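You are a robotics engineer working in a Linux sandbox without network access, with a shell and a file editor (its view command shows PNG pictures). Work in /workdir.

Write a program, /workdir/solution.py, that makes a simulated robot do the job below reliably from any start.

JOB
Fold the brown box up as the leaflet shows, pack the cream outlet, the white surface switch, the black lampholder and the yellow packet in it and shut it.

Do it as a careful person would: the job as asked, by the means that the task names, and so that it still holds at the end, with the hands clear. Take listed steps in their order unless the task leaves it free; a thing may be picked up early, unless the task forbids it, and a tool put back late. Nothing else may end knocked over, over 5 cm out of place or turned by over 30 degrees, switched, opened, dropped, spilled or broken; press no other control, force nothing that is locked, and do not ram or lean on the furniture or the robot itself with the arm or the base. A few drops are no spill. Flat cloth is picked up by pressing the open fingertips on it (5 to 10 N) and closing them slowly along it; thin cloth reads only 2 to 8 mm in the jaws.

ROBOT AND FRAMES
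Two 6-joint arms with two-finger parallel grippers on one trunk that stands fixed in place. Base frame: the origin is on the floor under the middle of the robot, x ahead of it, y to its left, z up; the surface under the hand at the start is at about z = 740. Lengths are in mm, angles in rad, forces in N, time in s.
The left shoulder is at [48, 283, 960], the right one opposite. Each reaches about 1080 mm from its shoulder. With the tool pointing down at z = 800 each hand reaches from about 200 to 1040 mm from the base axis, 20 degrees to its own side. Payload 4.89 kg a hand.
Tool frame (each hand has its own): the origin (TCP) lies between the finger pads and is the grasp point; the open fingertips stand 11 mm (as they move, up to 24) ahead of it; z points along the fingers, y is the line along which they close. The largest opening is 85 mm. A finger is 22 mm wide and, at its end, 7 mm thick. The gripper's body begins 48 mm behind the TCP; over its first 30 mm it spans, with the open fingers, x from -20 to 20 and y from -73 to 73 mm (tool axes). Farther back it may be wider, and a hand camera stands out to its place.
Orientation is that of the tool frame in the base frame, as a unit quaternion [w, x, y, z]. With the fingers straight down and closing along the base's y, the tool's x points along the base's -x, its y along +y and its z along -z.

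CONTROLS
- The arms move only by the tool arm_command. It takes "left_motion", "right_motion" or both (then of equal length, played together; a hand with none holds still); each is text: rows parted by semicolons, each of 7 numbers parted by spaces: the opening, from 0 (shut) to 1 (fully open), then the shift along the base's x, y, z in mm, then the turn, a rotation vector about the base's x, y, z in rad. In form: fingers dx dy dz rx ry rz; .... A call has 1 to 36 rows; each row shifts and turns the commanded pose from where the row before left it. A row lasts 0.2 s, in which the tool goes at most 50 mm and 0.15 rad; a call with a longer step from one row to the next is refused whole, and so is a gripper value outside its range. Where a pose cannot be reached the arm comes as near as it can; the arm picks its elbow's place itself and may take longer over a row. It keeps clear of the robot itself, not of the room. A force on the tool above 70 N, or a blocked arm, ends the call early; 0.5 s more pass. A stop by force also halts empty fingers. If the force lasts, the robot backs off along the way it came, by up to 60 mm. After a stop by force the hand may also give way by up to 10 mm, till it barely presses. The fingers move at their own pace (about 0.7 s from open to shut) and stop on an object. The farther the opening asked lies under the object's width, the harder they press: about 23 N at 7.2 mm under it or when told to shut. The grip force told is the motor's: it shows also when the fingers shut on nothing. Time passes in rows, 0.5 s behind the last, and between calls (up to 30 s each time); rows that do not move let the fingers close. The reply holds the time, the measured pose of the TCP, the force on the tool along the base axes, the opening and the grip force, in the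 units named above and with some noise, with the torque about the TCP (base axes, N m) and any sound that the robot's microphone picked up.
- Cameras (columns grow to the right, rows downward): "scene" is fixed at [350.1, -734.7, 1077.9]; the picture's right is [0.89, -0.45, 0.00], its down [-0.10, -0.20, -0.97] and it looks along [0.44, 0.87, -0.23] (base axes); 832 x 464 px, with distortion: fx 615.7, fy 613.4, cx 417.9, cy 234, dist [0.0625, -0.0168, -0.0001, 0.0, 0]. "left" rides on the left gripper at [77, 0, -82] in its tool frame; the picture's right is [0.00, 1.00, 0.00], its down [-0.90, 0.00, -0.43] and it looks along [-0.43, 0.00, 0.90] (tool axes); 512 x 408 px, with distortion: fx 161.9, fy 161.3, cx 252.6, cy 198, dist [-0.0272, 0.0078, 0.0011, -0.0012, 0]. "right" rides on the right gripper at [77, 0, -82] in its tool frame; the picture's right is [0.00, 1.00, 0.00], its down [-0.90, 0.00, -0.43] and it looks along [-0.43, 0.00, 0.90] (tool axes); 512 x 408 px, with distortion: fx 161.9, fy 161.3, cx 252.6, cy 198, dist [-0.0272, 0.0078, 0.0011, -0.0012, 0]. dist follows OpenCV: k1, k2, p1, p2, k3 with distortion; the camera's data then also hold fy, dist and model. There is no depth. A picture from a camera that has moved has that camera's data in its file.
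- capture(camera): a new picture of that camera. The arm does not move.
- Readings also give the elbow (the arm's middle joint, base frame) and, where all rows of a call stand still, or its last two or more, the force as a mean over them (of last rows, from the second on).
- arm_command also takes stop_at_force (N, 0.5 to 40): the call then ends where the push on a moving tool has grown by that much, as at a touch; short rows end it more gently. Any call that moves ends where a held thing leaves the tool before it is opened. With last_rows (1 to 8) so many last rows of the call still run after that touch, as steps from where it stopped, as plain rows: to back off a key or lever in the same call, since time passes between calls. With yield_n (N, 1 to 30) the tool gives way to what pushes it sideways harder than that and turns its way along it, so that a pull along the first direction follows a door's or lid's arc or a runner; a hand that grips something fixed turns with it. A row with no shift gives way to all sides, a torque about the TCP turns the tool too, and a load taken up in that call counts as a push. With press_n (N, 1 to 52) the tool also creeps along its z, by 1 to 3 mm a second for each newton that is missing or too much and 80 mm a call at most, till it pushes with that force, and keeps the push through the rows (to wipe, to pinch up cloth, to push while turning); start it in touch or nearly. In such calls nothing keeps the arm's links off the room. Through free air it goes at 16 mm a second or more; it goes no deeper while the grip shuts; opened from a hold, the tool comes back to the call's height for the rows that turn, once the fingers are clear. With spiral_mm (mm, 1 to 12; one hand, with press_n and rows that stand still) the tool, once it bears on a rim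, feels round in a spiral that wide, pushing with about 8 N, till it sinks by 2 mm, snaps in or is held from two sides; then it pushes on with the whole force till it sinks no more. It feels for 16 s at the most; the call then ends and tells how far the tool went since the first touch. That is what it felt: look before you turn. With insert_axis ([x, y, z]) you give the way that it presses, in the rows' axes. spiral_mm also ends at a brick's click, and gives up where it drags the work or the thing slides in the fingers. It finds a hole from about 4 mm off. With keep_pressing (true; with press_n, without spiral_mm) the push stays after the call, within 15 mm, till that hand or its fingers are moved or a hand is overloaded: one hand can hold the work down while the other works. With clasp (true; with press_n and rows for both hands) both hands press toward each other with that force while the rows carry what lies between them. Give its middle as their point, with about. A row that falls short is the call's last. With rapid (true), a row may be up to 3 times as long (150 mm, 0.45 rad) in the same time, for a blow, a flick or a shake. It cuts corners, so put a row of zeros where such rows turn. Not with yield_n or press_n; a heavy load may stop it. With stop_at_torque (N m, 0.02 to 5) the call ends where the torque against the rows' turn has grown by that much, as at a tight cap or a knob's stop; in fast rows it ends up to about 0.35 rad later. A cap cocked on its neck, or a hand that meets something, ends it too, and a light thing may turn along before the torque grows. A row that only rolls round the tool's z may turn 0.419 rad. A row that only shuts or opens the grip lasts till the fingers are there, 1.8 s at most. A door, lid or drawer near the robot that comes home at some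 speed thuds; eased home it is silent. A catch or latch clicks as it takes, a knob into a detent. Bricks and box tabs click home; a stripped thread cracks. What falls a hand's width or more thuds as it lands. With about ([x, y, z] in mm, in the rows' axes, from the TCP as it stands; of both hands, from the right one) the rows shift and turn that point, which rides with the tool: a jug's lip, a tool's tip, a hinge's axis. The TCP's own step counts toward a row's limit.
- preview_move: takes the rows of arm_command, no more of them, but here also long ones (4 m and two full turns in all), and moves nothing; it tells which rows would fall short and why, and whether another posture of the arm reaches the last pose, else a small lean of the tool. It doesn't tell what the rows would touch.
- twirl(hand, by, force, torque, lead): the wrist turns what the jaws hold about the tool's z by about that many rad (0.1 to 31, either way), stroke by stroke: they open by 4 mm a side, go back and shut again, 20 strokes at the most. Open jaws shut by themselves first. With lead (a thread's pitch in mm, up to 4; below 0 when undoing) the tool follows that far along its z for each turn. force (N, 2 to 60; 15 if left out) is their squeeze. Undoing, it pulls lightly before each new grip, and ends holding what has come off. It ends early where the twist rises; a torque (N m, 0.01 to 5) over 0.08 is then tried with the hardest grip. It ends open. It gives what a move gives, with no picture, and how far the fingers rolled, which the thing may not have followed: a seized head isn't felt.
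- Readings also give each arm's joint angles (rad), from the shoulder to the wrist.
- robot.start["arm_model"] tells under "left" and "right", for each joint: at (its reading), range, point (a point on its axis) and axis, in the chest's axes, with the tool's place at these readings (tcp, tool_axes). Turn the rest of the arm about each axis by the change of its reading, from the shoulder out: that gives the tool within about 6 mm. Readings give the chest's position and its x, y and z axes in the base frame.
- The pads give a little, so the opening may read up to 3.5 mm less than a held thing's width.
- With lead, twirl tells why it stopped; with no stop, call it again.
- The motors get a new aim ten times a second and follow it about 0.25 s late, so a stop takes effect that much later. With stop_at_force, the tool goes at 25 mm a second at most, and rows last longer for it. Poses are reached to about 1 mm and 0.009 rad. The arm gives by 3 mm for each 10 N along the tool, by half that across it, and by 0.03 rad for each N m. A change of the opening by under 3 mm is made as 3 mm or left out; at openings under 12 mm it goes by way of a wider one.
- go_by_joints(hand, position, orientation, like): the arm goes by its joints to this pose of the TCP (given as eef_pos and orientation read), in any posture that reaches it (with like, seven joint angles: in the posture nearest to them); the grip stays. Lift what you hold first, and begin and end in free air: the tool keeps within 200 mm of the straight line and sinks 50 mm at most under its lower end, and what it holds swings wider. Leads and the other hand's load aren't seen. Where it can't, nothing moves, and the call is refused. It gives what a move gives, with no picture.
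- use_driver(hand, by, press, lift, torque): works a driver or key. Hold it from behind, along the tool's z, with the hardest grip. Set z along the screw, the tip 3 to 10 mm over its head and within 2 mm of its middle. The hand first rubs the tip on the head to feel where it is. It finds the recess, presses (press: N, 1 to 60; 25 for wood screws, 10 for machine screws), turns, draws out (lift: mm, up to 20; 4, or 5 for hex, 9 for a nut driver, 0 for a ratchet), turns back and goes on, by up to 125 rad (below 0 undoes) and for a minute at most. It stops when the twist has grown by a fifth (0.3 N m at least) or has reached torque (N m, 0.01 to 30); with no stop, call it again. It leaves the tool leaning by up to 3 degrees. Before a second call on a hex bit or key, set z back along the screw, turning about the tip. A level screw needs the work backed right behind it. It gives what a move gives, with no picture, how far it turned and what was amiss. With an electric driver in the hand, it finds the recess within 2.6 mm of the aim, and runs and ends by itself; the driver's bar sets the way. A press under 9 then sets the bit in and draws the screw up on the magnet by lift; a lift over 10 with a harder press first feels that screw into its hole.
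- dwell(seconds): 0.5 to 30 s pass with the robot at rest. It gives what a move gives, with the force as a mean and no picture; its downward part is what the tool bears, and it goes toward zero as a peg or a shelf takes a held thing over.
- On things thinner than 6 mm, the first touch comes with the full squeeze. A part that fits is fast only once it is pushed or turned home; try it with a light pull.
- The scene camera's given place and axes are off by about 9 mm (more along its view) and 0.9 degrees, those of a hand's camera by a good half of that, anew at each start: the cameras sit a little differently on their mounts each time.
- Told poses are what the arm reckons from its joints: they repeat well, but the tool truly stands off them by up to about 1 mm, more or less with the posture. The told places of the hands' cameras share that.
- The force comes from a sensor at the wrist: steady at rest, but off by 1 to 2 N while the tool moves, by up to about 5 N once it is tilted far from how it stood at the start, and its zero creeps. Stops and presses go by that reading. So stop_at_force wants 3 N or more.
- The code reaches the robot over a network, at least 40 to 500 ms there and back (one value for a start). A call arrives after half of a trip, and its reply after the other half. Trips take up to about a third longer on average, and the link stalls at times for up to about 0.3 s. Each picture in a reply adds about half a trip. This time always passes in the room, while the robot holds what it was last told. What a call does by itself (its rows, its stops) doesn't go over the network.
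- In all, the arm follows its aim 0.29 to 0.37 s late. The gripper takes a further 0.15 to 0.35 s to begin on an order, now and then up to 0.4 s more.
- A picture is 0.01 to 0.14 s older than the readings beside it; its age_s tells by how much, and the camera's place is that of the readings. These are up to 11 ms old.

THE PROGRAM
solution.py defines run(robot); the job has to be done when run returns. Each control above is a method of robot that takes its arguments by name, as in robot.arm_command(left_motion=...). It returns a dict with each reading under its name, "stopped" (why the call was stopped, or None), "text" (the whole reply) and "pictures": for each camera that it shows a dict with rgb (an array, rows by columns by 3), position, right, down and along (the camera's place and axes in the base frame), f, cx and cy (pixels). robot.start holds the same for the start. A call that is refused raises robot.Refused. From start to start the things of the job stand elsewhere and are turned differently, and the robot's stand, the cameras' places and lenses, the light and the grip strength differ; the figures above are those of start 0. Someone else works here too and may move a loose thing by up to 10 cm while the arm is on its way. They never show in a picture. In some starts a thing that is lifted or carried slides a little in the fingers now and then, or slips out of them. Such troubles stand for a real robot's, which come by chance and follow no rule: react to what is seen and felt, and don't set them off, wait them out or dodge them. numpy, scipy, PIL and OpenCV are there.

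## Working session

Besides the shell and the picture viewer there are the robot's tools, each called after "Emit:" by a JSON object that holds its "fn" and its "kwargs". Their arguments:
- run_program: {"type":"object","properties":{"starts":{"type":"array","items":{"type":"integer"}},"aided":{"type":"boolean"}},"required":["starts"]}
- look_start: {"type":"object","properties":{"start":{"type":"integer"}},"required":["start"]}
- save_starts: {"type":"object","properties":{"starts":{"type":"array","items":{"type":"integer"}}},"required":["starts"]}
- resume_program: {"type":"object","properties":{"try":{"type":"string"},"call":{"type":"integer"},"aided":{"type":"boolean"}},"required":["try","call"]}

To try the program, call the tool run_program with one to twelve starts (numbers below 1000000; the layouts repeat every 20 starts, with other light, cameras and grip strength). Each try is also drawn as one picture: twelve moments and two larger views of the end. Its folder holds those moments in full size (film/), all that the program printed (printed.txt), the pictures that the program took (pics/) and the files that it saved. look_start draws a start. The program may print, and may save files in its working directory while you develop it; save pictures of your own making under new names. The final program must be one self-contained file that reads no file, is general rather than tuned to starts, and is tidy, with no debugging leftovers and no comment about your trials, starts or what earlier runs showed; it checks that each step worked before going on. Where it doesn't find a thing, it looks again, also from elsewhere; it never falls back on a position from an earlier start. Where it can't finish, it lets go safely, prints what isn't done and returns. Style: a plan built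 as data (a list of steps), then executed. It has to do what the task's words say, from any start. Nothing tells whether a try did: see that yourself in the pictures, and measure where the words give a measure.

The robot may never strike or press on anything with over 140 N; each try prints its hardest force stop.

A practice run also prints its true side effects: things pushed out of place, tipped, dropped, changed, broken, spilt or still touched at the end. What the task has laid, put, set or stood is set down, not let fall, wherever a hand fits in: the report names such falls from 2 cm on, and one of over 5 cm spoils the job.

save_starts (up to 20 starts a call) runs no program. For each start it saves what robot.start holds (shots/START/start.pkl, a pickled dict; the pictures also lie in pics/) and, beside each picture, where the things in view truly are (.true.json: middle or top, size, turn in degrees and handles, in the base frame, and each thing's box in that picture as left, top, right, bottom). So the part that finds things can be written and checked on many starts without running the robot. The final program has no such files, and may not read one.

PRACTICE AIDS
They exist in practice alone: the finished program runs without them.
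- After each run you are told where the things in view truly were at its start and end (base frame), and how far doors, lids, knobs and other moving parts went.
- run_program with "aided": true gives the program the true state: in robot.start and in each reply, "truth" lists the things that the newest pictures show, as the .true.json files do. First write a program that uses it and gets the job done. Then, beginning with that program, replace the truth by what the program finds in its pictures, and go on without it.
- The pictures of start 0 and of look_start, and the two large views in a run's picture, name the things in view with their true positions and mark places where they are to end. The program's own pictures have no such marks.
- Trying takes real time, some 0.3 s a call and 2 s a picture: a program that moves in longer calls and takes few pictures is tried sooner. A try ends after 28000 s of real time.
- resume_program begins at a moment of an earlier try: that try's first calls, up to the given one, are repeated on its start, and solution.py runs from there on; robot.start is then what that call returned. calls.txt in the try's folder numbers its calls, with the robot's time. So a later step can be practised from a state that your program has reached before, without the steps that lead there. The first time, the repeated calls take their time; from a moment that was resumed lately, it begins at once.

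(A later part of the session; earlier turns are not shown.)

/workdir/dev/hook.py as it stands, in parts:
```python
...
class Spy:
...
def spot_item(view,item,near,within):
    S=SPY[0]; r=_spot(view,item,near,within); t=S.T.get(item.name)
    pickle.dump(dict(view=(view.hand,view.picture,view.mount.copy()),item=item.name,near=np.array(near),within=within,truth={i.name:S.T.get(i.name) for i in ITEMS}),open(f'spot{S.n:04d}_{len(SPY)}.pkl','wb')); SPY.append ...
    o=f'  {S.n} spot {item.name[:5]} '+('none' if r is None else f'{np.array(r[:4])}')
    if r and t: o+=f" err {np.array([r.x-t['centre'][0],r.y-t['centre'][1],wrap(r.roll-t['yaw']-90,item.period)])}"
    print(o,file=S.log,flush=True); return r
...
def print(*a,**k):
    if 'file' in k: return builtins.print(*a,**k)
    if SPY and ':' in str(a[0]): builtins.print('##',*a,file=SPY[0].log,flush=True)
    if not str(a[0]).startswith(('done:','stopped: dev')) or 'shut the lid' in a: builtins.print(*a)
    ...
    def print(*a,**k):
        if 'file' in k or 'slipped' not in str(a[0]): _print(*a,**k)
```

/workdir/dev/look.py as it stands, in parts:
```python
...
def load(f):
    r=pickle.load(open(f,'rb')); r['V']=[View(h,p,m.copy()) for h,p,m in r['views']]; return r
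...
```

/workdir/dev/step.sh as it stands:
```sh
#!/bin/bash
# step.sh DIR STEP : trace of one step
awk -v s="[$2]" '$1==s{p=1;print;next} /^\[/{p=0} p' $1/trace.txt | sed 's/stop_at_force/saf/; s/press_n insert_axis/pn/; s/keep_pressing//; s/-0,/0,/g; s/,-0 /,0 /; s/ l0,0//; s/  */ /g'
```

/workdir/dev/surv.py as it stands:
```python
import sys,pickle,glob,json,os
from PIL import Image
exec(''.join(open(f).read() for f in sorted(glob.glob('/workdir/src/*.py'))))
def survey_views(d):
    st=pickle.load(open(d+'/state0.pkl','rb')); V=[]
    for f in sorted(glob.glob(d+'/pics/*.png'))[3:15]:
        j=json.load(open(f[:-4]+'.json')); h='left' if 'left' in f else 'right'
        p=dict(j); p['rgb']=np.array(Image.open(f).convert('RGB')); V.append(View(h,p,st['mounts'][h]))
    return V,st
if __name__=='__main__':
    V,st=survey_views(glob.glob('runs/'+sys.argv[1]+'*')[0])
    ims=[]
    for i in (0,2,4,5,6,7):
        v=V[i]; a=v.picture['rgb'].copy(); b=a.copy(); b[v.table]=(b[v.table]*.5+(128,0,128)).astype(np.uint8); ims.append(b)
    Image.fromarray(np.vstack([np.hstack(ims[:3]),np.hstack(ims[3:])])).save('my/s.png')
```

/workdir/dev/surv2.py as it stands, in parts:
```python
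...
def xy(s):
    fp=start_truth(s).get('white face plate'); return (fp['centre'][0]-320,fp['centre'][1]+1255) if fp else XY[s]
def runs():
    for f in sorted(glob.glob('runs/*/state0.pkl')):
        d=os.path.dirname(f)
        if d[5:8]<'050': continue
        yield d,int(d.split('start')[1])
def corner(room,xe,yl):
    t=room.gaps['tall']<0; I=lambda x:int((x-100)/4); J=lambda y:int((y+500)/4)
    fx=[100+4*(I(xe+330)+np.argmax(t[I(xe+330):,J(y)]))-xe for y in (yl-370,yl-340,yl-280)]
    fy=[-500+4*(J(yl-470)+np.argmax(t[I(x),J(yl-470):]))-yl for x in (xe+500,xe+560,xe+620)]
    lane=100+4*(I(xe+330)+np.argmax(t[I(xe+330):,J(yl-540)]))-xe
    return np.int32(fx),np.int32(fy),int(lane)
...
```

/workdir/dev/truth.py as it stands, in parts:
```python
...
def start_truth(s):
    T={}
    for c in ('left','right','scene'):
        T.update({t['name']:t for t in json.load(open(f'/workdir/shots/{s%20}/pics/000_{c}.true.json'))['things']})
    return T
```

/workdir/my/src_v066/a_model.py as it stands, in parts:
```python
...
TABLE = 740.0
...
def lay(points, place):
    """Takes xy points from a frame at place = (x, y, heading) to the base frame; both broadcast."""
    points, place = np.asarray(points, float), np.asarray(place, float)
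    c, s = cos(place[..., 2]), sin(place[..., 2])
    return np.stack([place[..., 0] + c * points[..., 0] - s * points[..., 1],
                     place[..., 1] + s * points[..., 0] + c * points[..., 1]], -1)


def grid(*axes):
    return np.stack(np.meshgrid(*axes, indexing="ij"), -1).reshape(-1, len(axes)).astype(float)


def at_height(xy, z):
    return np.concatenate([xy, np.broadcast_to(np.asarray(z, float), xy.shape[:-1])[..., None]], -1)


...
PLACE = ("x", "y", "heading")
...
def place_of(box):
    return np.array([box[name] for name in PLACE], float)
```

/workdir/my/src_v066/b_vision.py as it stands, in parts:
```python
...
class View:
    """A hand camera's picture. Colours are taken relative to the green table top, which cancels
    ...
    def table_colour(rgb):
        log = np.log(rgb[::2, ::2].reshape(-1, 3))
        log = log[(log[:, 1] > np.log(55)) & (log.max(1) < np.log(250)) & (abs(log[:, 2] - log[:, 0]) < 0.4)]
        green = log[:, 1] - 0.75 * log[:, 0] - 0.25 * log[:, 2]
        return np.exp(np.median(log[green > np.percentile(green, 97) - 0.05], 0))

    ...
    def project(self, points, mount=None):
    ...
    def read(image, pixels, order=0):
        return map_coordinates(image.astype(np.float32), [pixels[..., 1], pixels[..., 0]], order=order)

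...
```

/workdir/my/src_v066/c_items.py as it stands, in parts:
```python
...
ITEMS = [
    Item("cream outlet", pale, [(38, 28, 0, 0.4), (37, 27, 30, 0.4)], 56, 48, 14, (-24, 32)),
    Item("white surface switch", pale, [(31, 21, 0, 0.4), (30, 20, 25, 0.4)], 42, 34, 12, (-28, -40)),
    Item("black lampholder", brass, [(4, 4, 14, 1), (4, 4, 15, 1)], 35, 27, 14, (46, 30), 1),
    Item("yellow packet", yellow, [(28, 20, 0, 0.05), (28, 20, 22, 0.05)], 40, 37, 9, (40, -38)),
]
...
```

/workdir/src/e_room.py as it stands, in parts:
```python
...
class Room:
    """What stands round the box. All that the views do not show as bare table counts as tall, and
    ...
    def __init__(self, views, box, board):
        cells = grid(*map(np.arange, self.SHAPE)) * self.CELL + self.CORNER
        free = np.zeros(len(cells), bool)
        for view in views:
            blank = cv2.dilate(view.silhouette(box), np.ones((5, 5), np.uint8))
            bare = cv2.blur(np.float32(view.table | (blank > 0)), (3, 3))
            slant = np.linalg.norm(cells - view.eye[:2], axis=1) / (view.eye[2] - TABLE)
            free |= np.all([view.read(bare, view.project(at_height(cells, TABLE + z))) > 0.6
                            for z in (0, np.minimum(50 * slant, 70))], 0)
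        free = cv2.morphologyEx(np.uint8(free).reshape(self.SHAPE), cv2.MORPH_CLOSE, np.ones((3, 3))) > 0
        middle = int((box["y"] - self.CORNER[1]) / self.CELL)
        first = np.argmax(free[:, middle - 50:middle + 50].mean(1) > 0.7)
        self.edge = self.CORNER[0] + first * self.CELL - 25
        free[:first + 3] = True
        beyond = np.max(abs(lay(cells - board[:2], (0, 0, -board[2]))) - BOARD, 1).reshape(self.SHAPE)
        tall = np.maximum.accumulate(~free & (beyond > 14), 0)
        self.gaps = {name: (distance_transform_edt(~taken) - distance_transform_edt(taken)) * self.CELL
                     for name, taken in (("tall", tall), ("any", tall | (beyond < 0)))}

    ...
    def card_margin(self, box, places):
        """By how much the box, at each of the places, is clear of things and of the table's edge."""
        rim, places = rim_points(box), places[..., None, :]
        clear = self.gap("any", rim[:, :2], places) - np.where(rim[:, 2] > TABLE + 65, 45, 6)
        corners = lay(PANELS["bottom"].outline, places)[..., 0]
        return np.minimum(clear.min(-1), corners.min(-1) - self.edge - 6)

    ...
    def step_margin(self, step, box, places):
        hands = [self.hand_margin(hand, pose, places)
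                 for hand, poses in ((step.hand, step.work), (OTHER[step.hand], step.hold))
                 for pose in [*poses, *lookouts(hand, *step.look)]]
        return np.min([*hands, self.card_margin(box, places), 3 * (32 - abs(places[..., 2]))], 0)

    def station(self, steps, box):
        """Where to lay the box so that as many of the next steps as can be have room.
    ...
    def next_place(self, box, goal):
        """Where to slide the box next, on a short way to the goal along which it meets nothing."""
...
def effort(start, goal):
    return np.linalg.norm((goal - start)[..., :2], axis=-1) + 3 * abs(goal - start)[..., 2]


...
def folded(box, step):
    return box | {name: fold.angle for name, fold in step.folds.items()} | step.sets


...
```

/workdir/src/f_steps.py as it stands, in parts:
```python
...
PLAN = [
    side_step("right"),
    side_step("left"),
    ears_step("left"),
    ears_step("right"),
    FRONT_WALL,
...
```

View /workdir/my/s.png

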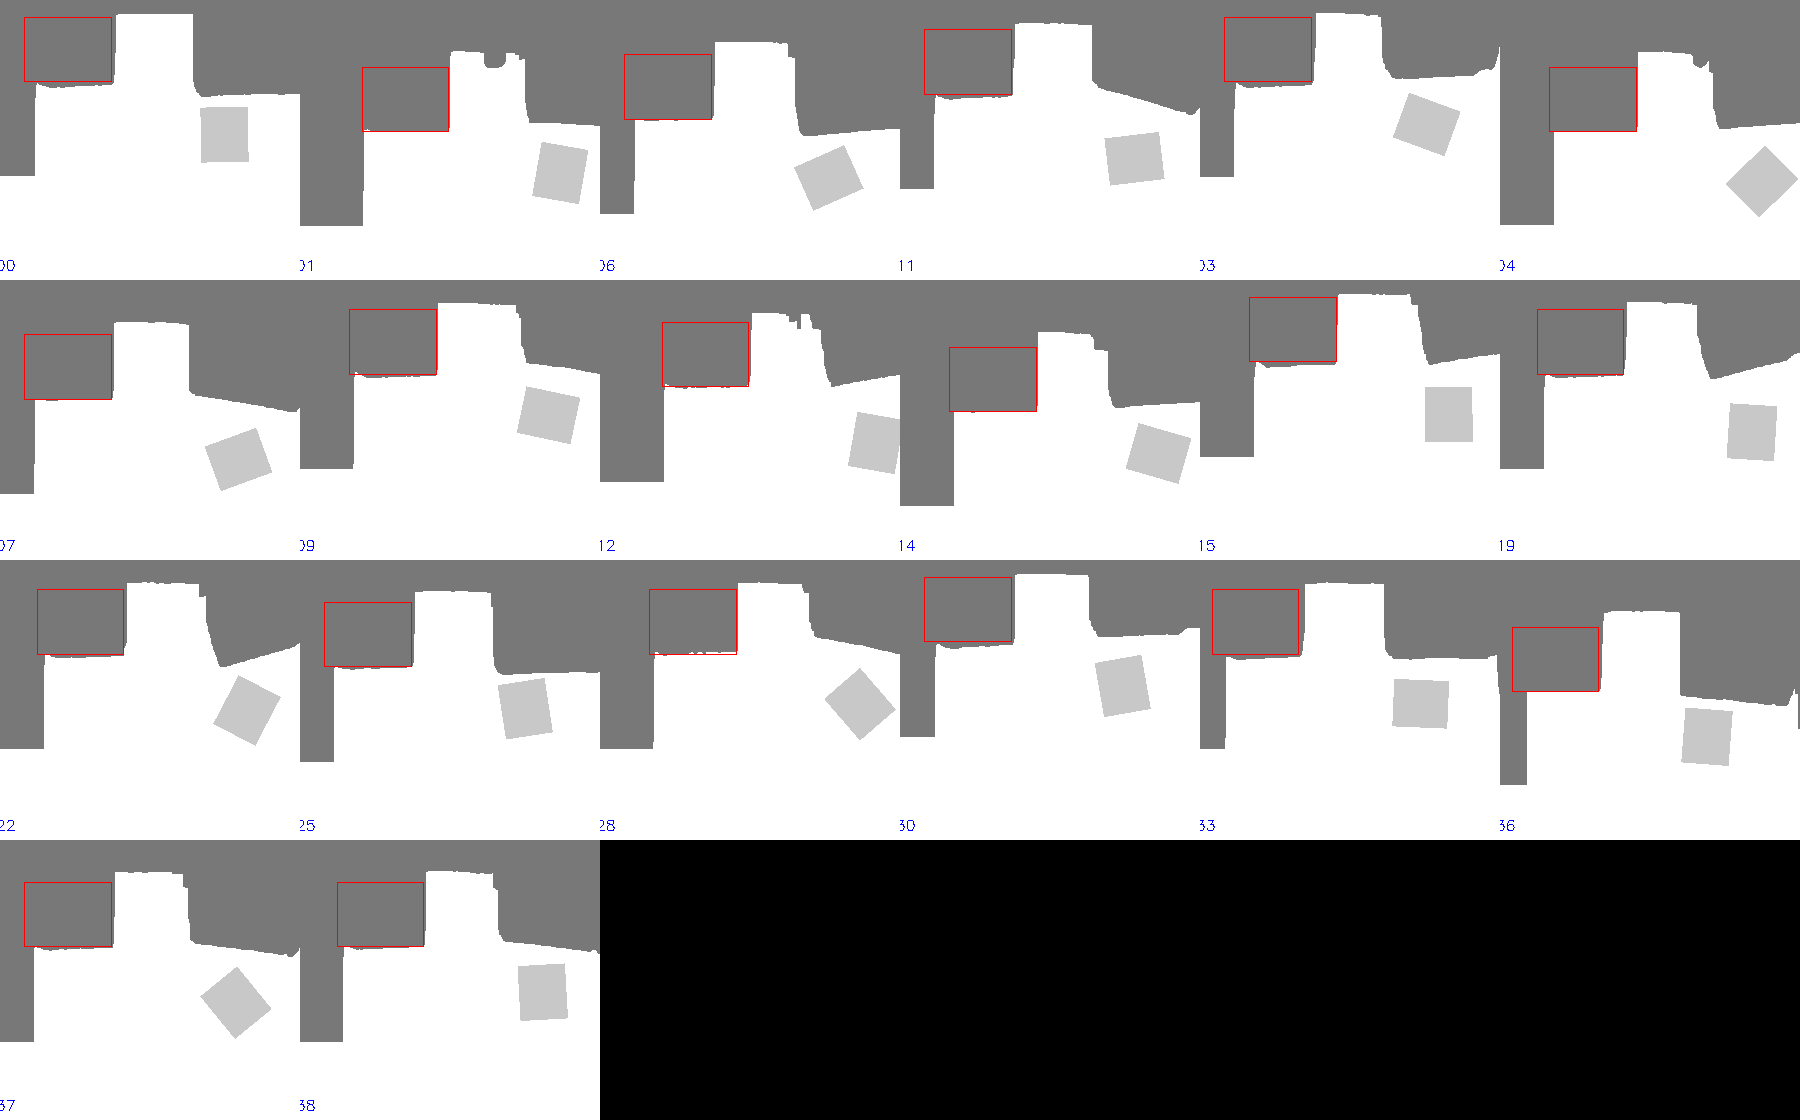

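```bash
cd /workdir && sed -i 's/for z in (0, np.minimum(50 \* slant, 70))\], 0)/for z in (0, np.clip(70 * (slant - 0.25), 0, 70))], 0)/' src/e_room.py && cat > dev/t5r.py <<'EOF'
import sys,time; sys.path.insert(0,'dev')
from surv2 import *
np.set_printoptions(precision=0,suppress=True,linewidth=200)
for d,s in runs():
    if sys.argv[1:] and str(s) not in sys.argv[1:]: continue
    V,st=survey_views(d); xe,yl=xy(s%20); r=Room(V,st['box'],st['board']); box=dict(st['box']); c=corner(r,xe,yl)
    out=f'{s} {c[0][0]} {c[1][0]}:'
    for i,step in enumerate(PLAN):
        m=r.step_margin(step,box,place_of(box))
        if m<=-1 and i<=12:
            g,served=r.station(PLAN[i:],box); legs=0; worst=99
            while effort(place_of(box),g)>1 and legs<12:
                p=r.next_place(box,g); worst=min(worst,r.card_margin(box,np.linspace(place_of(box),p,8)[1:]).min()); box.update(zip(PLACE,p)); legs+=1
            out+=f' |{i}:n{len(served)} L{legs}({worst:.0f})'; m=r.step_margin(step,box,place_of(box))
        out+=f' {m:.0f}' if i<13 or i==16 else ''; box=folded(box,step)
    print(out)
EOF
python dev/t5r.py
```

```text
100 414 -400: 19 19 |2:n4 L2(19) 27 27 25 27 |6:n2 L1(13) 13 13 |8:n1 L1(10) 9 |9:n1 L1(10) 10 -0 12 12 12
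101 426 -390: |0:n6 L1(9) 10 21 10 21 13 21 |6:n11 L1(18) 12 27 10 24 14 10 17 17
106 424 -396: 0 9 9 |3:n2 L1(17) 27 28 0 |6:n4 L1(12) 12 12 12 12 |10:n2 L1(10) 10 10 |12:n5 L1(22) 29 29
111 416 -392: |0:n6 L4(-1) 26 26 26 26 26 26 |6:n11 L1(13) 13 13 13 13 13 13 13 13
303 414 -396: 6 6 |2:n4 L1(13) 29 29 28 29 |6:n2 L2(13) 13 13 |8:n9 L1(14) 18 13 13 18 14 14
304 426 -388: 5 5 5 5 |4:n2 L1(8) 21 21 |6:n5 L1(12) 12 12 12 12 12 |11:n6 L1(18) 23 25 25
307 424 -396: 2 2 |2:n2 L1(4) 25 25 0 |5:n3 L1(22) 22 19 32 |8:n9 L1(9) 9 12 12 12 12 12
309 420 -392: |0:n6 L1(18) 29 29 29 29 28 29 |6:n11 L1(12) 9 12 12 12 12 12 12 12
312 430 -394: 3 3 3 3 3 3 |6:n11 L1(12) 12 12 12 12 12 12 12 12
314 426 -392: 7 7 7 7 |4:n1 L1(11) 21 |5:n1 L1(20) 23 |6:n5 L1(20) 13 20 13 20 19 |11:n6 L1(24) 23 34 34
315 414 -388: -0 -0 -0 |3:n14 L3(1) 12 12 12 9 12 12 12 12 12 12 12
319 420 -390: |0:n17 L4(6) 12 12 12 12 12 12 12 12 10 12 10 12 12 12
322 420 -398: |0:n6 L1(1) 25 28 28 28 28 28 |6:n4 L1(21) 16 21 18 21 |10:n7 L2(24) 24 24 24 24
325 422 -396: 10 10 10 10 4 |5:n5 L1(10) 12 12 12 12 12 -1 1 12 12
328 432 -392: 2 2 |2:n15 L2(6) 29 29 29 29 24 29 29 29 29 29 29 29
330 410 -400: 9 9 9 9 |4:n2 L1(11) 27 27 |6:n1 L1(17) 17 |7:n1 L1(-11) 30 |8:n2 L1(-19) 15 11 |10:n7 L1(18) 16 11 18 18
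333 416 -406: 19 19 |2:n7 L2(13) 13 13 13 13 13 13 10 |9:n8 L1(16) 19 19 19 19 19
336 426 -394: 5 5 |2:n2 L1(9) 27 28 |4:n1 L1(25) 26 |5:n1 L1(11) 11 |6:n2 L2(12) 13 13 1 |9:n2 L1(22) 25 22 |11:n1 L2(22) 21 |12:n5 L2(17) 13 13
337 422 -396: 3 3 3 |3:n14 L1(10) 12 12 12 12 12 12 12 12 12 12 12
338 426 -390: |0:n17 L1(4) 12 20 12 20 20 20 9 20 16 20 20 20 20 20
```

```bash
cd /workdir && cat dev/truth.py && cat > dev/surv4.py <<'EOF'
import sys; sys.path.insert(0,'dev')
from surv2 import *
np.set_printoptions(precision=2,suppress=True,linewidth=200,sign=' ',floatmode='fixed')
for d,s in runs():
    V,st=survey_views(d); T=start_truth(s%20); o=f'{s} tab{np.int32(View.table_colour(V[1].picture["rgb"].astype(np.float32)+4))}'
    def col(v,p): px=v.project(p); return np.array([np.median(v.read(a,px)) for a in (v.red,v.blue,v.light)])
    o+=f" card{col(V[0],at_height(lay(grid(np.arange(-60,200,10),np.arange(-60,61,10)),place_of(st['box'])),TABLE))}"
    v=V[1] if T['cream outlet']['centre'][0]>560 else V[3]
    for n,z in (('white surface switch',35),('cream outlet',40)):
        t=T[n]; o+=f" {n[:5]}{col(v,at_height(lay(grid(np.arange(-14,15,4),np.arange(-20,21,4)),(*t['centre'][:2],t['yaw'])),TABLE+z))}"
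    o+=f" board{col(v,at_height(lay(grid(np.arange(-85,86,5),[-100,0,100]),st['board']),TABLE+10))}"
    print(o)
EOF
python dev/surv4.py
```

```text
import json
def start_truth(s):
    T={}
    for c in ('left','right','scene'):
        T.update({t['name']:t for t in json.load(open(f'/workdir/shots/{s%20}/pics/000_{c}.true.json'))['things']})
    return T
100 tab[ 145  173  168] card[ 0.27 -0.17  0.21] white[ 0.17  0.01  0.39] cream[ 0.17 -0.07  0.38] board[ 0.07  0.07 -0.62]
101 tab[ 115  128  118] card[ 0.28 -0.19  0.24] white[ 0.10  0.07  0.63] cream[ 0.14 -0.08  0.59] board[ 0.09  0.00 -0.43]
106 tab[ 157  180  171] card[ 0.27 -0.16  0.26] white[ 0.12  0.06  0.25] cream[ 0.13  0.06  0.25] board[ 0.08  0.07 -0.59]
111 tab[ 118  131  115] card[ 0.27 -0.18  0.17] white[ 0.12  0.07  0.43] cream[ 0.16 -0.10  0.43] board[ 0.10  0.06 -0.68]
303 tab[ 150  176  168] card[ 0.27 -0.17  0.20] white[ 0.15  0.04  0.38] cream[ 0.16 -0.04  0.38] board[ 0.09  0.06 -0.61]
304 tab[ 109  125  118] card[ 0.28 -0.17  0.20] white[ 0.14  0.04  0.47] cream[ 0.15 -0.06  0.46] board[ 0.08  0.07 -0.52]
307 tab[ 128  155  153] card[ 0.27 -0.16  0.23] white[ 0.16 -0.00  0.44] cream[ 0.17 -0.08  0.42] board[ 0.08  0.07 -0.57]
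309 tab[ 150  173  157] card[ 0.26 -0.18  0.15] white[ 0.13  0.10  0.40] cream[ 0.13 -0.00  0.40] board[ 0.08  0.05 -0.61]
312 tab[ 139  153  132] card[ 0.27 -0.19  0.24] white[ 0.10  0.12  0.56] cream[ 0.10  0.01  0.56] board[ 0.09  0.06 -0.47]
314 tab[ 137  147  134] card[ 0.27 -0.16  0.22] white[ 0.07  0.05  0.37] cream[ 0.07 -0.00  0.37] board[ 0.09  0.04 -0.56]
315 tab[ 145  173  168] card[ 0.26 -0.17  0.16] white[ 0.18  0.03  0.40] cream[ 0.18 -0.01  0.39] board[ 0.08  0.08 -0.57]
319 tab[ 130  153  146] card[ 0.26 -0.16  0.22] white[ 0.14  0.06  0.40] cream[ 0.16 -0.03  0.40] board[ 0.07  0.06 -0.58]
322 tab[ 128  147  141] card[ 0.28 -0.18  0.21] white[ 0.12  0.05  0.53] cream[ 0.16 -0.10  0.46] board[ 0.08  0.08 -0.57]
325 tab[ 150  170  153] card[ 0.26 -0.16  0.22] white[ 0.12  0.09  0.41] cream[ 0.13 -0.00  0.41] board[ 0.09  0.06 -0.61]
328 tab[ 128  137  122] card[ 0.27 -0.18  0.22] white[ 0.10  0.08  0.49] cream[ 0.12 -0.06  0.45] board[ 0.08  0.07 -0.55]
330 tab[ 131  148  142] card[ 0.27 -0.17  0.22] white[ 0.11  0.06  0.42] cream[ 0.13 -0.07  0.38] board[ 0.08  0.07 -0.62]
333 tab[ 125  148  138] card[ 0.28 -0.17  0.22] white[ 0.13  0.06  0.49] cream[ 0.15 -0.07  0.45] board[ 0.08  0.07 -0.63]
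336 tab[ 144  139  115] card[ 0.27 -0.17  0.29] white[ 0.02  0.07  0.50] cream[ 0.04 -0.09  0.47] board[ 0.11  0.06 -0.60]
337 tab[ 144  173  165] card[ 0.28 -0.17  0.24] white[ 0.18  0.05  0.40] cream[ 0.18 -0.03  0.40] board[ 0.08  0.06 -0.60]
338 tab[ 131  155  153] card[ 0.28 -0.17  0.22] white[ 0.13  0.01  0.50] cream[ 0.16 -0.09  0.45] board[ 0.08  0.08 -0.63]
```

```bash
cd /workdir && grep -h "spot\|drop" runs/069_start336/trace.txt | cut -c1-90 | head -50; cat dev/spotviz.py dev/respot.py; ls runs/069_start336/spot* | head -12
```

```text
  553 spot cream [452.3 -52.7  24.   -4.6] err [-0.7 -0.7 -0.6]
  556 spot cream [451.9 -53.2  24.   -3.2] err [-1.1 -1.2  0.8]
  564 spot cream none
  568 spot cream none
  570 spot cream [437.7 -61.2  14.2  -3.4] err [-3.3 -9.2  0.6]
  573 spot cream [440.  -52.1  24.   -4.7] err [-1.  -0.1 -0.7]
drop cream  [-25.  32.] (array([-34.,  36., 758.]), 0)
  583 spot cream [505.3 311.5  16.7   5.8] err [ 0.3 -1.5  1.8]
  588 spot white none
  590 spot white [458.5  38.3  22.   -4.2] err [-0.5 -1.7 -0.2]
  593 spot white [458.8  38.9  22.   -4.2] err [-0.2 -1.1 -0.2]
drop white  [-29. -40.] (array([-31., -69., 763.]), 92)
  603 spot white none
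  607 spot white none
  609 spot white none
  611 spot white [499.  219.4  14.1  -7.5] err [ 9.  10.4 38.5]
  614 spot white none
  617 spot white none
  619 spot white none
  621 spot white none
  625 spot white none
  629 spot white none
  631 spot white none
  633 spot white none
  635 spot white none
  637 spot white none
  639 spot white none
  643 spot white none
  647 spot white none
  649 spot white none
  651 spot white [499.7 219.6  14.1  -7.8] err [ 9.7 10.6 38.2]
  654 spot white none
  657 spot white none
  659 spot white none
  661 spot white none
  665 spot white none
  669 spot white none
  671 spot white none
  673 spot white [499.2 219.9  14.1  -5.7] err [ 9.2 10.9 40.3]
  676 spot white none
  679 spot white none
  681 spot white none
  683 spot white none
  687 spot white none
  692 spot black [556.1 -59.5  24.   -0.1] err [-0.9 -0.5 -0.1]
  695 spot black [556.4 -59.8  24.    0.3] err [-0.6 -0.8  0.3]
drop black  [ 52. -41.] (array([  65., -119.,  756.]), 0)
  705 spot black none
  709 spot black none
  711 spot black [575.6 141.9  14.6  -0.2] err [-1.4 -1.1 -0.2]
import sys,pickle,glob
exec(''.join(open(f).read() for f in sorted(glob.glob('/workdir/src/*.py'))))
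tiles=[]
for f in sys.argv[2:]:
    d=pickle.load(open(f,'rb')); v=View(*d['view']); item=[i for i in ITEMS if i.name==d['item']][0]
    t=d['truth'][item.name]; c=v.project(np.array(t['centre'],float))
    x0,y0=int(np.clip(c[0]-70,0,512-140)),int(np.clip(c[1]-60,0,408-120))
    row=[v.picture['rgb'][y0:y0+120,x0:x0+140]]+[np.repeat(np.uint8(m)[y0:y0+120,x0:x0+140,None]*255,3,2) for m in item.masks(v)]
    while len(row)<4: row.append(row[0]*0)
    tiles.append(cv2.resize(np.hstack(row),None,fx=2.5,fy=2.5,interpolation=cv2.INTER_CUBIC))
    print(f,spot_item(v,item,d['near'],d['within']),t['centre'],t['yaw'])
cv2.imwrite(sys.argv[1],np.vstack(tiles)[...,::-1])
import sys,pickle,glob
exec(''.join(open(f).read() for f in sorted(glob.glob('/workdir/src/*.py'))))
from multiprocessing import Pool
np.set_printoptions(precision=1,suppress=True,linewidth=200)
def one(f):
    d=pickle.load(open(f,'rb')); v=View(*d['view']); item=[i for i in ITEMS if i.name==d['item']][0]
    t=d['truth'][item.name]; r=spot_item(v,item,d['near'],d['within'])
    if t is None: return None
    kind={260:'far',130:'close'}.get(d['within'],'slot')
    there=np.linalg.norm(np.array(t['centre'][:2])-d['near'])<d['within']
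    if r is None: return f,item.name,kind,there,None
    fw=v.axes[:2,2]; a=np.degrees(np.arctan2(fw[1],fw[0]))
    e=lay(np.array([r.x,r.y])-t['centre'][:2],(0,0,-a))
    return f,item.name,kind,there,np.array([*e,wrap(r.roll-t['yaw']-90,item.period),r.z-item.grasp-(t['centre'][2]-740)])
fs=sorted(f for t in sys.argv[1:] for f in glob.glob(f'/workdir/runs/{t}*/spot*.pkl'))
R=[r for r in Pool(4).map(one,fs) if r]
for it in ITEMS:
    for k in ('far','close','slot'):
        S=[r for r in R if r[1]==it.name and r[2]==k]; E=np.array([r[4] for r in S if r[4] is not None])
        print(it.name[:6],k,len(S),'mean',E.mean(0),'sd',E.std(0),'max',abs(E[:,:3]).max(0),'missed',[r[0].split('runs/')[1] for r in S if r[3] and r[4] is None][:5])
runs/069_start336/spot0553_1.pkl
runs/069_start336/spot0556_2.pkl
runs/069_start336/spot0564_3.pkl
runs/069_start336/spot0568_4.pkl
runs/069_start336/spot0570_5.pkl
runs/069_start336/spot0573_6.pkl
runs/069_start336/spot0583_7.pkl
runs/069_start336/spot0588_8.pkl
runs/069_start336/spot0590_9.pkl
runs/069_start336/spot0593_10.pkl
runs/069_start336/spot0603_11.pkl
runs/069_start336/spot0607_12.pkl
```

```bash
cd /workdir && python dev/spotviz.py my/s.png runs/069_start336/spot0{568_4,570_5,588_8,593_10}.pkl >/dev/null; time python dev/respot.py 061 065 066 067 069 2>&1 | cut -c1-260
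```

```text
cream  far 79 mean [ -0.8  -0.6  -1.  -15.5] sd [0.7 1.7 1.1 2.1] max [3.2 9.2 4.8] missed ['065_start207/spot0062_8.pkl', '065_start207/spot0096_19.pkl', '065_start207/spot0130_30.pkl', '065_start207/spot0164_41.pkl', '069_start336/spot0568_4.pkl']
cream  close 70 mean [ -0.4  -0.3  -0.1 -15.5] sd [0.8 0.7 0.9 1.8] max [2.4 1.9 4.2] missed []
cream  slot 57 mean [ -0.1  -0.6   0.1 -15.5] sd [0.8 0.6 0.6 0.2] max [2.1 1.5 1.8] missed []
white  far 92 mean [  0.5   0.2   2.5 -14. ] sd [ 2.6  3.  10.4  2.5] max [ 9.8 10.9 40.3] missed ['069_start333/spot0591_19.pkl', '069_start336/spot0588_8.pkl', '069_start336/spot0607_12.pkl', '069_start336/spot0609_13.pkl', '069_start336/spot0621_18.pkl']
white  close 53 mean [ -0.5  -0.2  -0.1 -13. ] sd [1.  0.9 1.5 0. ] max [4.4 3.5 8.6] missed ['069_start336/spot0614_15.pkl', '069_start336/spot0654_30.pkl', '069_start336/spot0676_38.pkl', '069_start337/spot0574_17.pkl', '069_start337/spot0595_25.pkl']
white  slot 50 mean [  0.9  -0.4   0.5 -13.7] sd [0.8 0.6 0.7 0.2] max [2.9 1.5 2. ] missed []
black  far 151 mean [-22.    0.8  -0.  -18. ] sd [68.9 34.5  0.3  6.7] max [246.4 174.7   0.5] missed ['069_start322/spot0621_18.pkl', '069_start322/spot0637_22.pkl', '069_start322/spot0653_26.pkl', '069_start322/spot0669_30.pkl', '069_start325/spot0612_17.pkl
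black  close 55 mean [-45.1   8.2  -0.  -17.4] sd [122.1  35.3   0.3   4.2] max [427.1 192.5   0.5] missed ['069_start322/spot0601_14.pkl']
black  slot 61 mean [ -0.4  -0.    0.  -17. ] sd [0.5 0.6 0.3 0.1] max [1.3 1.5 0.5] missed []
yellow far 128 mean [ -0.6   0.2   6.3 -11.1] sd [ 2.8  1.6 21.1  1.7] max [10.2  6.8 77.9] missed ['069_start325/spot0706_49.pkl', '069_start325/spot0722_53.pkl', '069_start325/spot0752_58.pkl', '069_start325/spot0754_59.pkl', '069_start325/spot0760_62.pkl']
yellow close 52 mean [  0.2   0.   -0.2 -11.1] sd [1.2 0.6 1.5 1.7] max [7.1 1.6 6.6] missed ['069_start336/spot0802_70.pkl', '069_start336/spot0824_78.pkl', '069_start336/spot0848_87.pkl', '069_start336/spot0872_96.pkl']
yellow slot 57 mean [  1.1   0.    0.1 -12.3] sd [0.7 0.6 0.5 0.1] max [2.8 1.5 1.1] missed []
real	0m43.606s
user	1m20.210s
sys	0m3.431s
```

View /workdir/my/s.png

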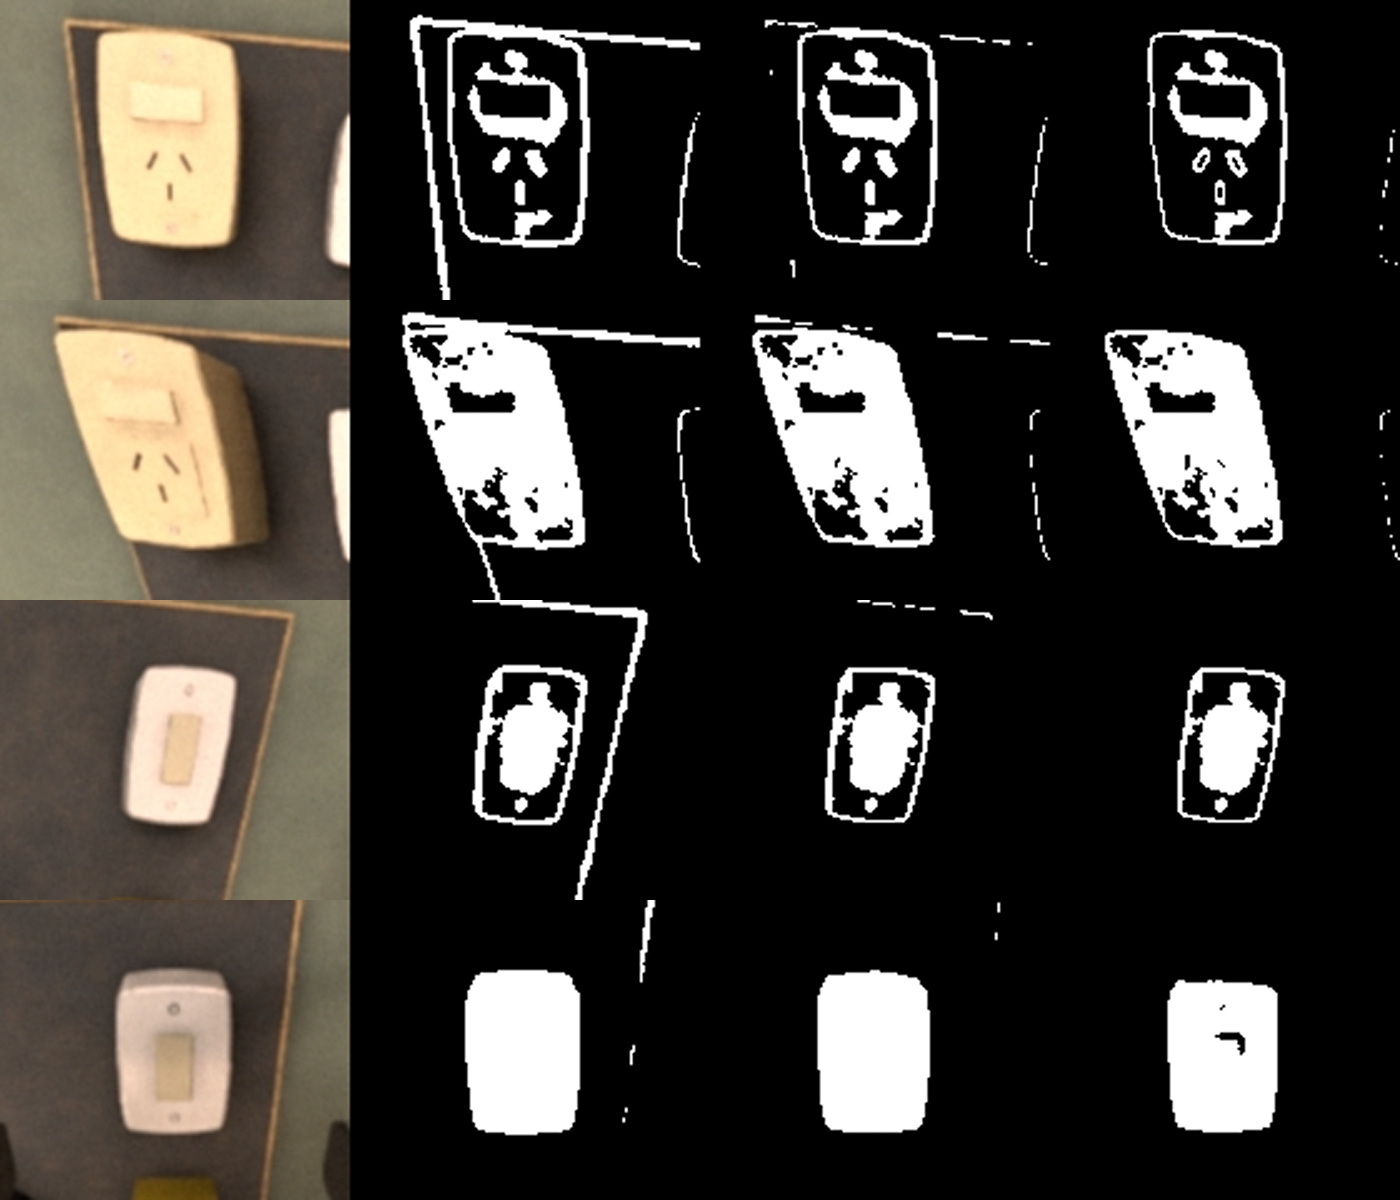

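```bash
cd /workdir && sed -i 's/    tint = (view.red > 0.06) \& (view.blue > -0.25)/    tint = ((view.red > 0.06) | (view.picture["rgb"][..., 0] > 230)) \& (view.blue > -0.25)/' src/c_items.py && cat >> dev/respot.py <<'EOF'
print([(r[0].split('runs/')[1],r[2],int(np.hypot(*r[4][:2]))) for r in R if r[4] is not None and np.hypot(*r[4][:2])>15])
EOF
python dev/respot.py 061 065 066 067 069 2>&1 | grep -v "^yellow\|^black" | cut -c1-1500
```

```text
cream  far 79 mean [ -0.7  -0.4  -1.  -15.4] sd [0.7 1.3 1.1 1.7] max [2.  3.8 4.8] missed ['065_start207/spot0062_8.pkl', '065_start207/spot0096_19.pkl', '065_start207/spot0130_30.pkl', '065_start207/spot0164_41.pkl']
cream  close 70 mean [ -0.4  -0.3  -0.1 -15.5] sd [0.8 0.7 0.9 1.8] max [2.4 1.9 4.2] missed []
cream  slot 57 mean [ -0.1  -0.6   0.1 -15.5] sd [0.8 0.6 0.6 0.2] max [2.1 1.5 1.8] missed []
white  far 92 mean [  0.7   0.4   3.2 -14.1] sd [ 2.9  3.3 11.4  2.7] max [ 9.8 10.9 40.3] missed ['069_start333/spot0591_19.pkl', '069_start336/spot0607_12.pkl', '069_start336/spot0609_13.pkl', '069_start336/spot0621_18.pkl', '069_start336/spot0629_20.pkl']
white  close 53 mean [ -0.5  -0.2  -0.1 -13. ] sd [1.  0.9 1.5 0. ] max [4.4 3.5 8.6] missed ['069_start336/spot0614_15.pkl', '069_start336/spot0654_30.pkl', '069_start336/spot0676_38.pkl', '069_start337/spot0574_17.pkl', '069_start337/spot0595_25.pkl']
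white  slot 50 mean [  0.9  -0.4   0.5 -13.7] sd [0.8 0.6 0.7 0.2] max [2.9 1.5 2. ] missed []
[('069_start325/spot0618_20.pkl', 'far', 133), ('069_start333/spot0644_31.pkl', 'far', 250), ('069_start333/spot0647_32.pkl', 'close', 347), ('069_start333/spot0649_33.pkl', 'close', 438), ('069_start333/spot0664_37.pkl', 'far', 224), ('069_start333/spot0667_38.pkl', 'close', 326), ('069_start333/spot0669_39.pkl', 'close', 410), ('069_start333/spot0678_43.pkl', 'far', 294), ('069_start333/spot0693_47.pkl', 'far', 233), ('069_start333/spot0703_51.pkl', 'far', 249), ('069_start333/spot0706_52.pkl', 'close', 361), ('069_start333/spot0708_53.pkl', 'close', 460)]
```

```bash
cd /workdir && cat > dev/sv2.py <<'EOF'
import sys,pickle,glob
exec(''.join(open(f).read() for f in sorted(glob.glob('/workdir/src/*.py'))))
tiles=[]
for f in sys.argv[1:]:
    d=pickle.load(open(f,'rb')); v=View(*d['view']); item=[i for i in ITEMS if i.name==d['item']][0]
    im=v.picture['rgb'].copy(); r=spot_item(v,item,d['near'],d['within'])
    if r: cv2.circle(im,tuple(np.int32(v.project(np.array([r.x,r.y,TABLE+r.z]))).tolist()),14,(255,0,0))
    tiles.append(im)
tiles+=[tiles[0]*0]*(-len(tiles)%3)
cv2.imwrite('my/s.png',np.vstack([np.hstack(tiles[i:i+3]) for i in range(0,len(tiles),3)])[...,::-1])
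EOF
python dev/sv2.py runs/069_start325/spot0618_20.pkl runs/069_start333/spot0{644_31,647_32}.pkl
```

```text
(no output)
```

View /workdir/my/s.png

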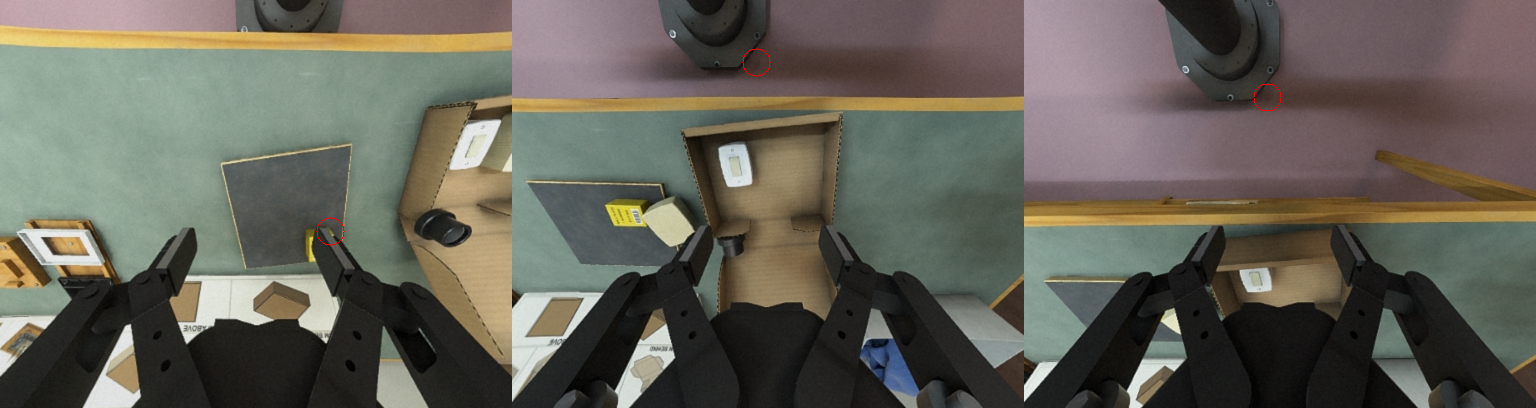

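```bash
cd /workdir && dev/step.sh runs/069_start338 12 | head -24; ls runs/069_start338/spot* | head -3; python dev/sv2.py $(ls runs/069_start338/spot* | head -3); python - <<'EOF'
import pickle,glob
for f in sorted(glob.glob('/workdir/runs/069_start338/spot*'))[:4]:
    d=pickle.load(open(f,'rb')); print({k[:5]:(t['centre'],t['yaw']) for k,t in d['truth'].items() if t})
EOF
```

```text
[12] call 505 1118s margin 32
506 1120s l(0,230,130.1 r-0 w0) f[1,-1,0] 
507 1122s r(0,-190,129.5 r0 w85) f[0,0,-2] 
508 1123s r(-1,-190,150.2 r0 w85) f[0,0,-2] 
509 1125s r(83,-297,150.1 r-9 w85) f[0,0,-1] 
 510 spot cream [ 655.2 -104.6 24. 1.7] err [ 0.2 0.4 -1.3]
511 1126s r(108,-250,149.8 r-8 w85) f[0,0,-2] 
512 1128s r(108,-250,80.2 r-7 w85) f[0,-1,-1] 
 513 spot cream [ 631.6 -133.6 24. 3.6] err [-0.4 0.4 0.6]
514 1129s r(80,-276,80.6 r-6 w85) f[0,0,-1] 
 515 spot cream [ 631.6 -133.5 24. 3.4] err [-0.4 0.5 0.4]
516 1131s r(80,-276,80.1 r-6 w72) f[0,0,-2] 
517 1134s saf r(80,-276,28.1 r-6 w72) f[1,1,0] STOP
## pack the cream outlet: the fingers land on the cream outlet
518 1136s r(80,-276,80.4 r-6 w72) f[0,0,-2] 
519 1138s r(-24,32,79.8 r-0 w85) f[1,0,-1] 
 521 at [508.6 125.5 9.1] moved [ 0. 0. -0.1] err [-0.3 0.1 -0. ] c0.000 1s
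 522 spot cream none
523 1142s r(-1,-190,130.9 r-0 w85) f[0,1,-2] 
524 1143s r(0,-190,149.9 r-0 w85) f[0,0,-2] 
525 1144s r(85,-296,149.1 r-9 w85) f[0,0,-2] 
 526 spot cream [ 631.8 -133.2 24. 2. ] err [-0.2 0.8 -1. ]
527 1146s r(80,-275,149.7 r-7 w85) f[1,0,-1] 
528 1147s r(80,-275,80.0 r-7 w85) f[0,0,-1] 
runs/069_start338/spot0510_1.pkl
runs/069_start338/spot0513_2.pkl
runs/069_start338/spot0515_3.pkl
{'cream': ([655.0, -105.0, 765.0], -87.0), 'white': ([661.0, -197.0, 763.0], -87.0), 'black': ([550.0, -111.0, 766.0], -87.0), 'yello': ([556.0, -203.0, 761.0], -87.0)}
{'cream': ([632.0, -134.0, 765.0], -87.0), 'white': ([661.0, -197.0, 763.0], -87.0), 'black': ([550.0, -111.0, 766.0], -87.0), 'yello': ([556.0, -203.0, 761.0], -87.0)}
{'cream': ([632.0, -134.0, 765.0], -87.0), 'white': ([661.0, -197.0, 763.0], -87.0), 'black': ([550.0, -111.0, 766.0], -87.0), 'yello': ([556.0, -203.0, 761.0], -87.0)}
{'cream': ([632.0, -134.0, 765.0], -87.0), 'white': ([661.0, -197.0, 763.0], -87.0), 'black': ([550.0, -111.0, 766.0], -87.0), 'yello': ([556.0, -203.0, 761.0], -87.0)}
```

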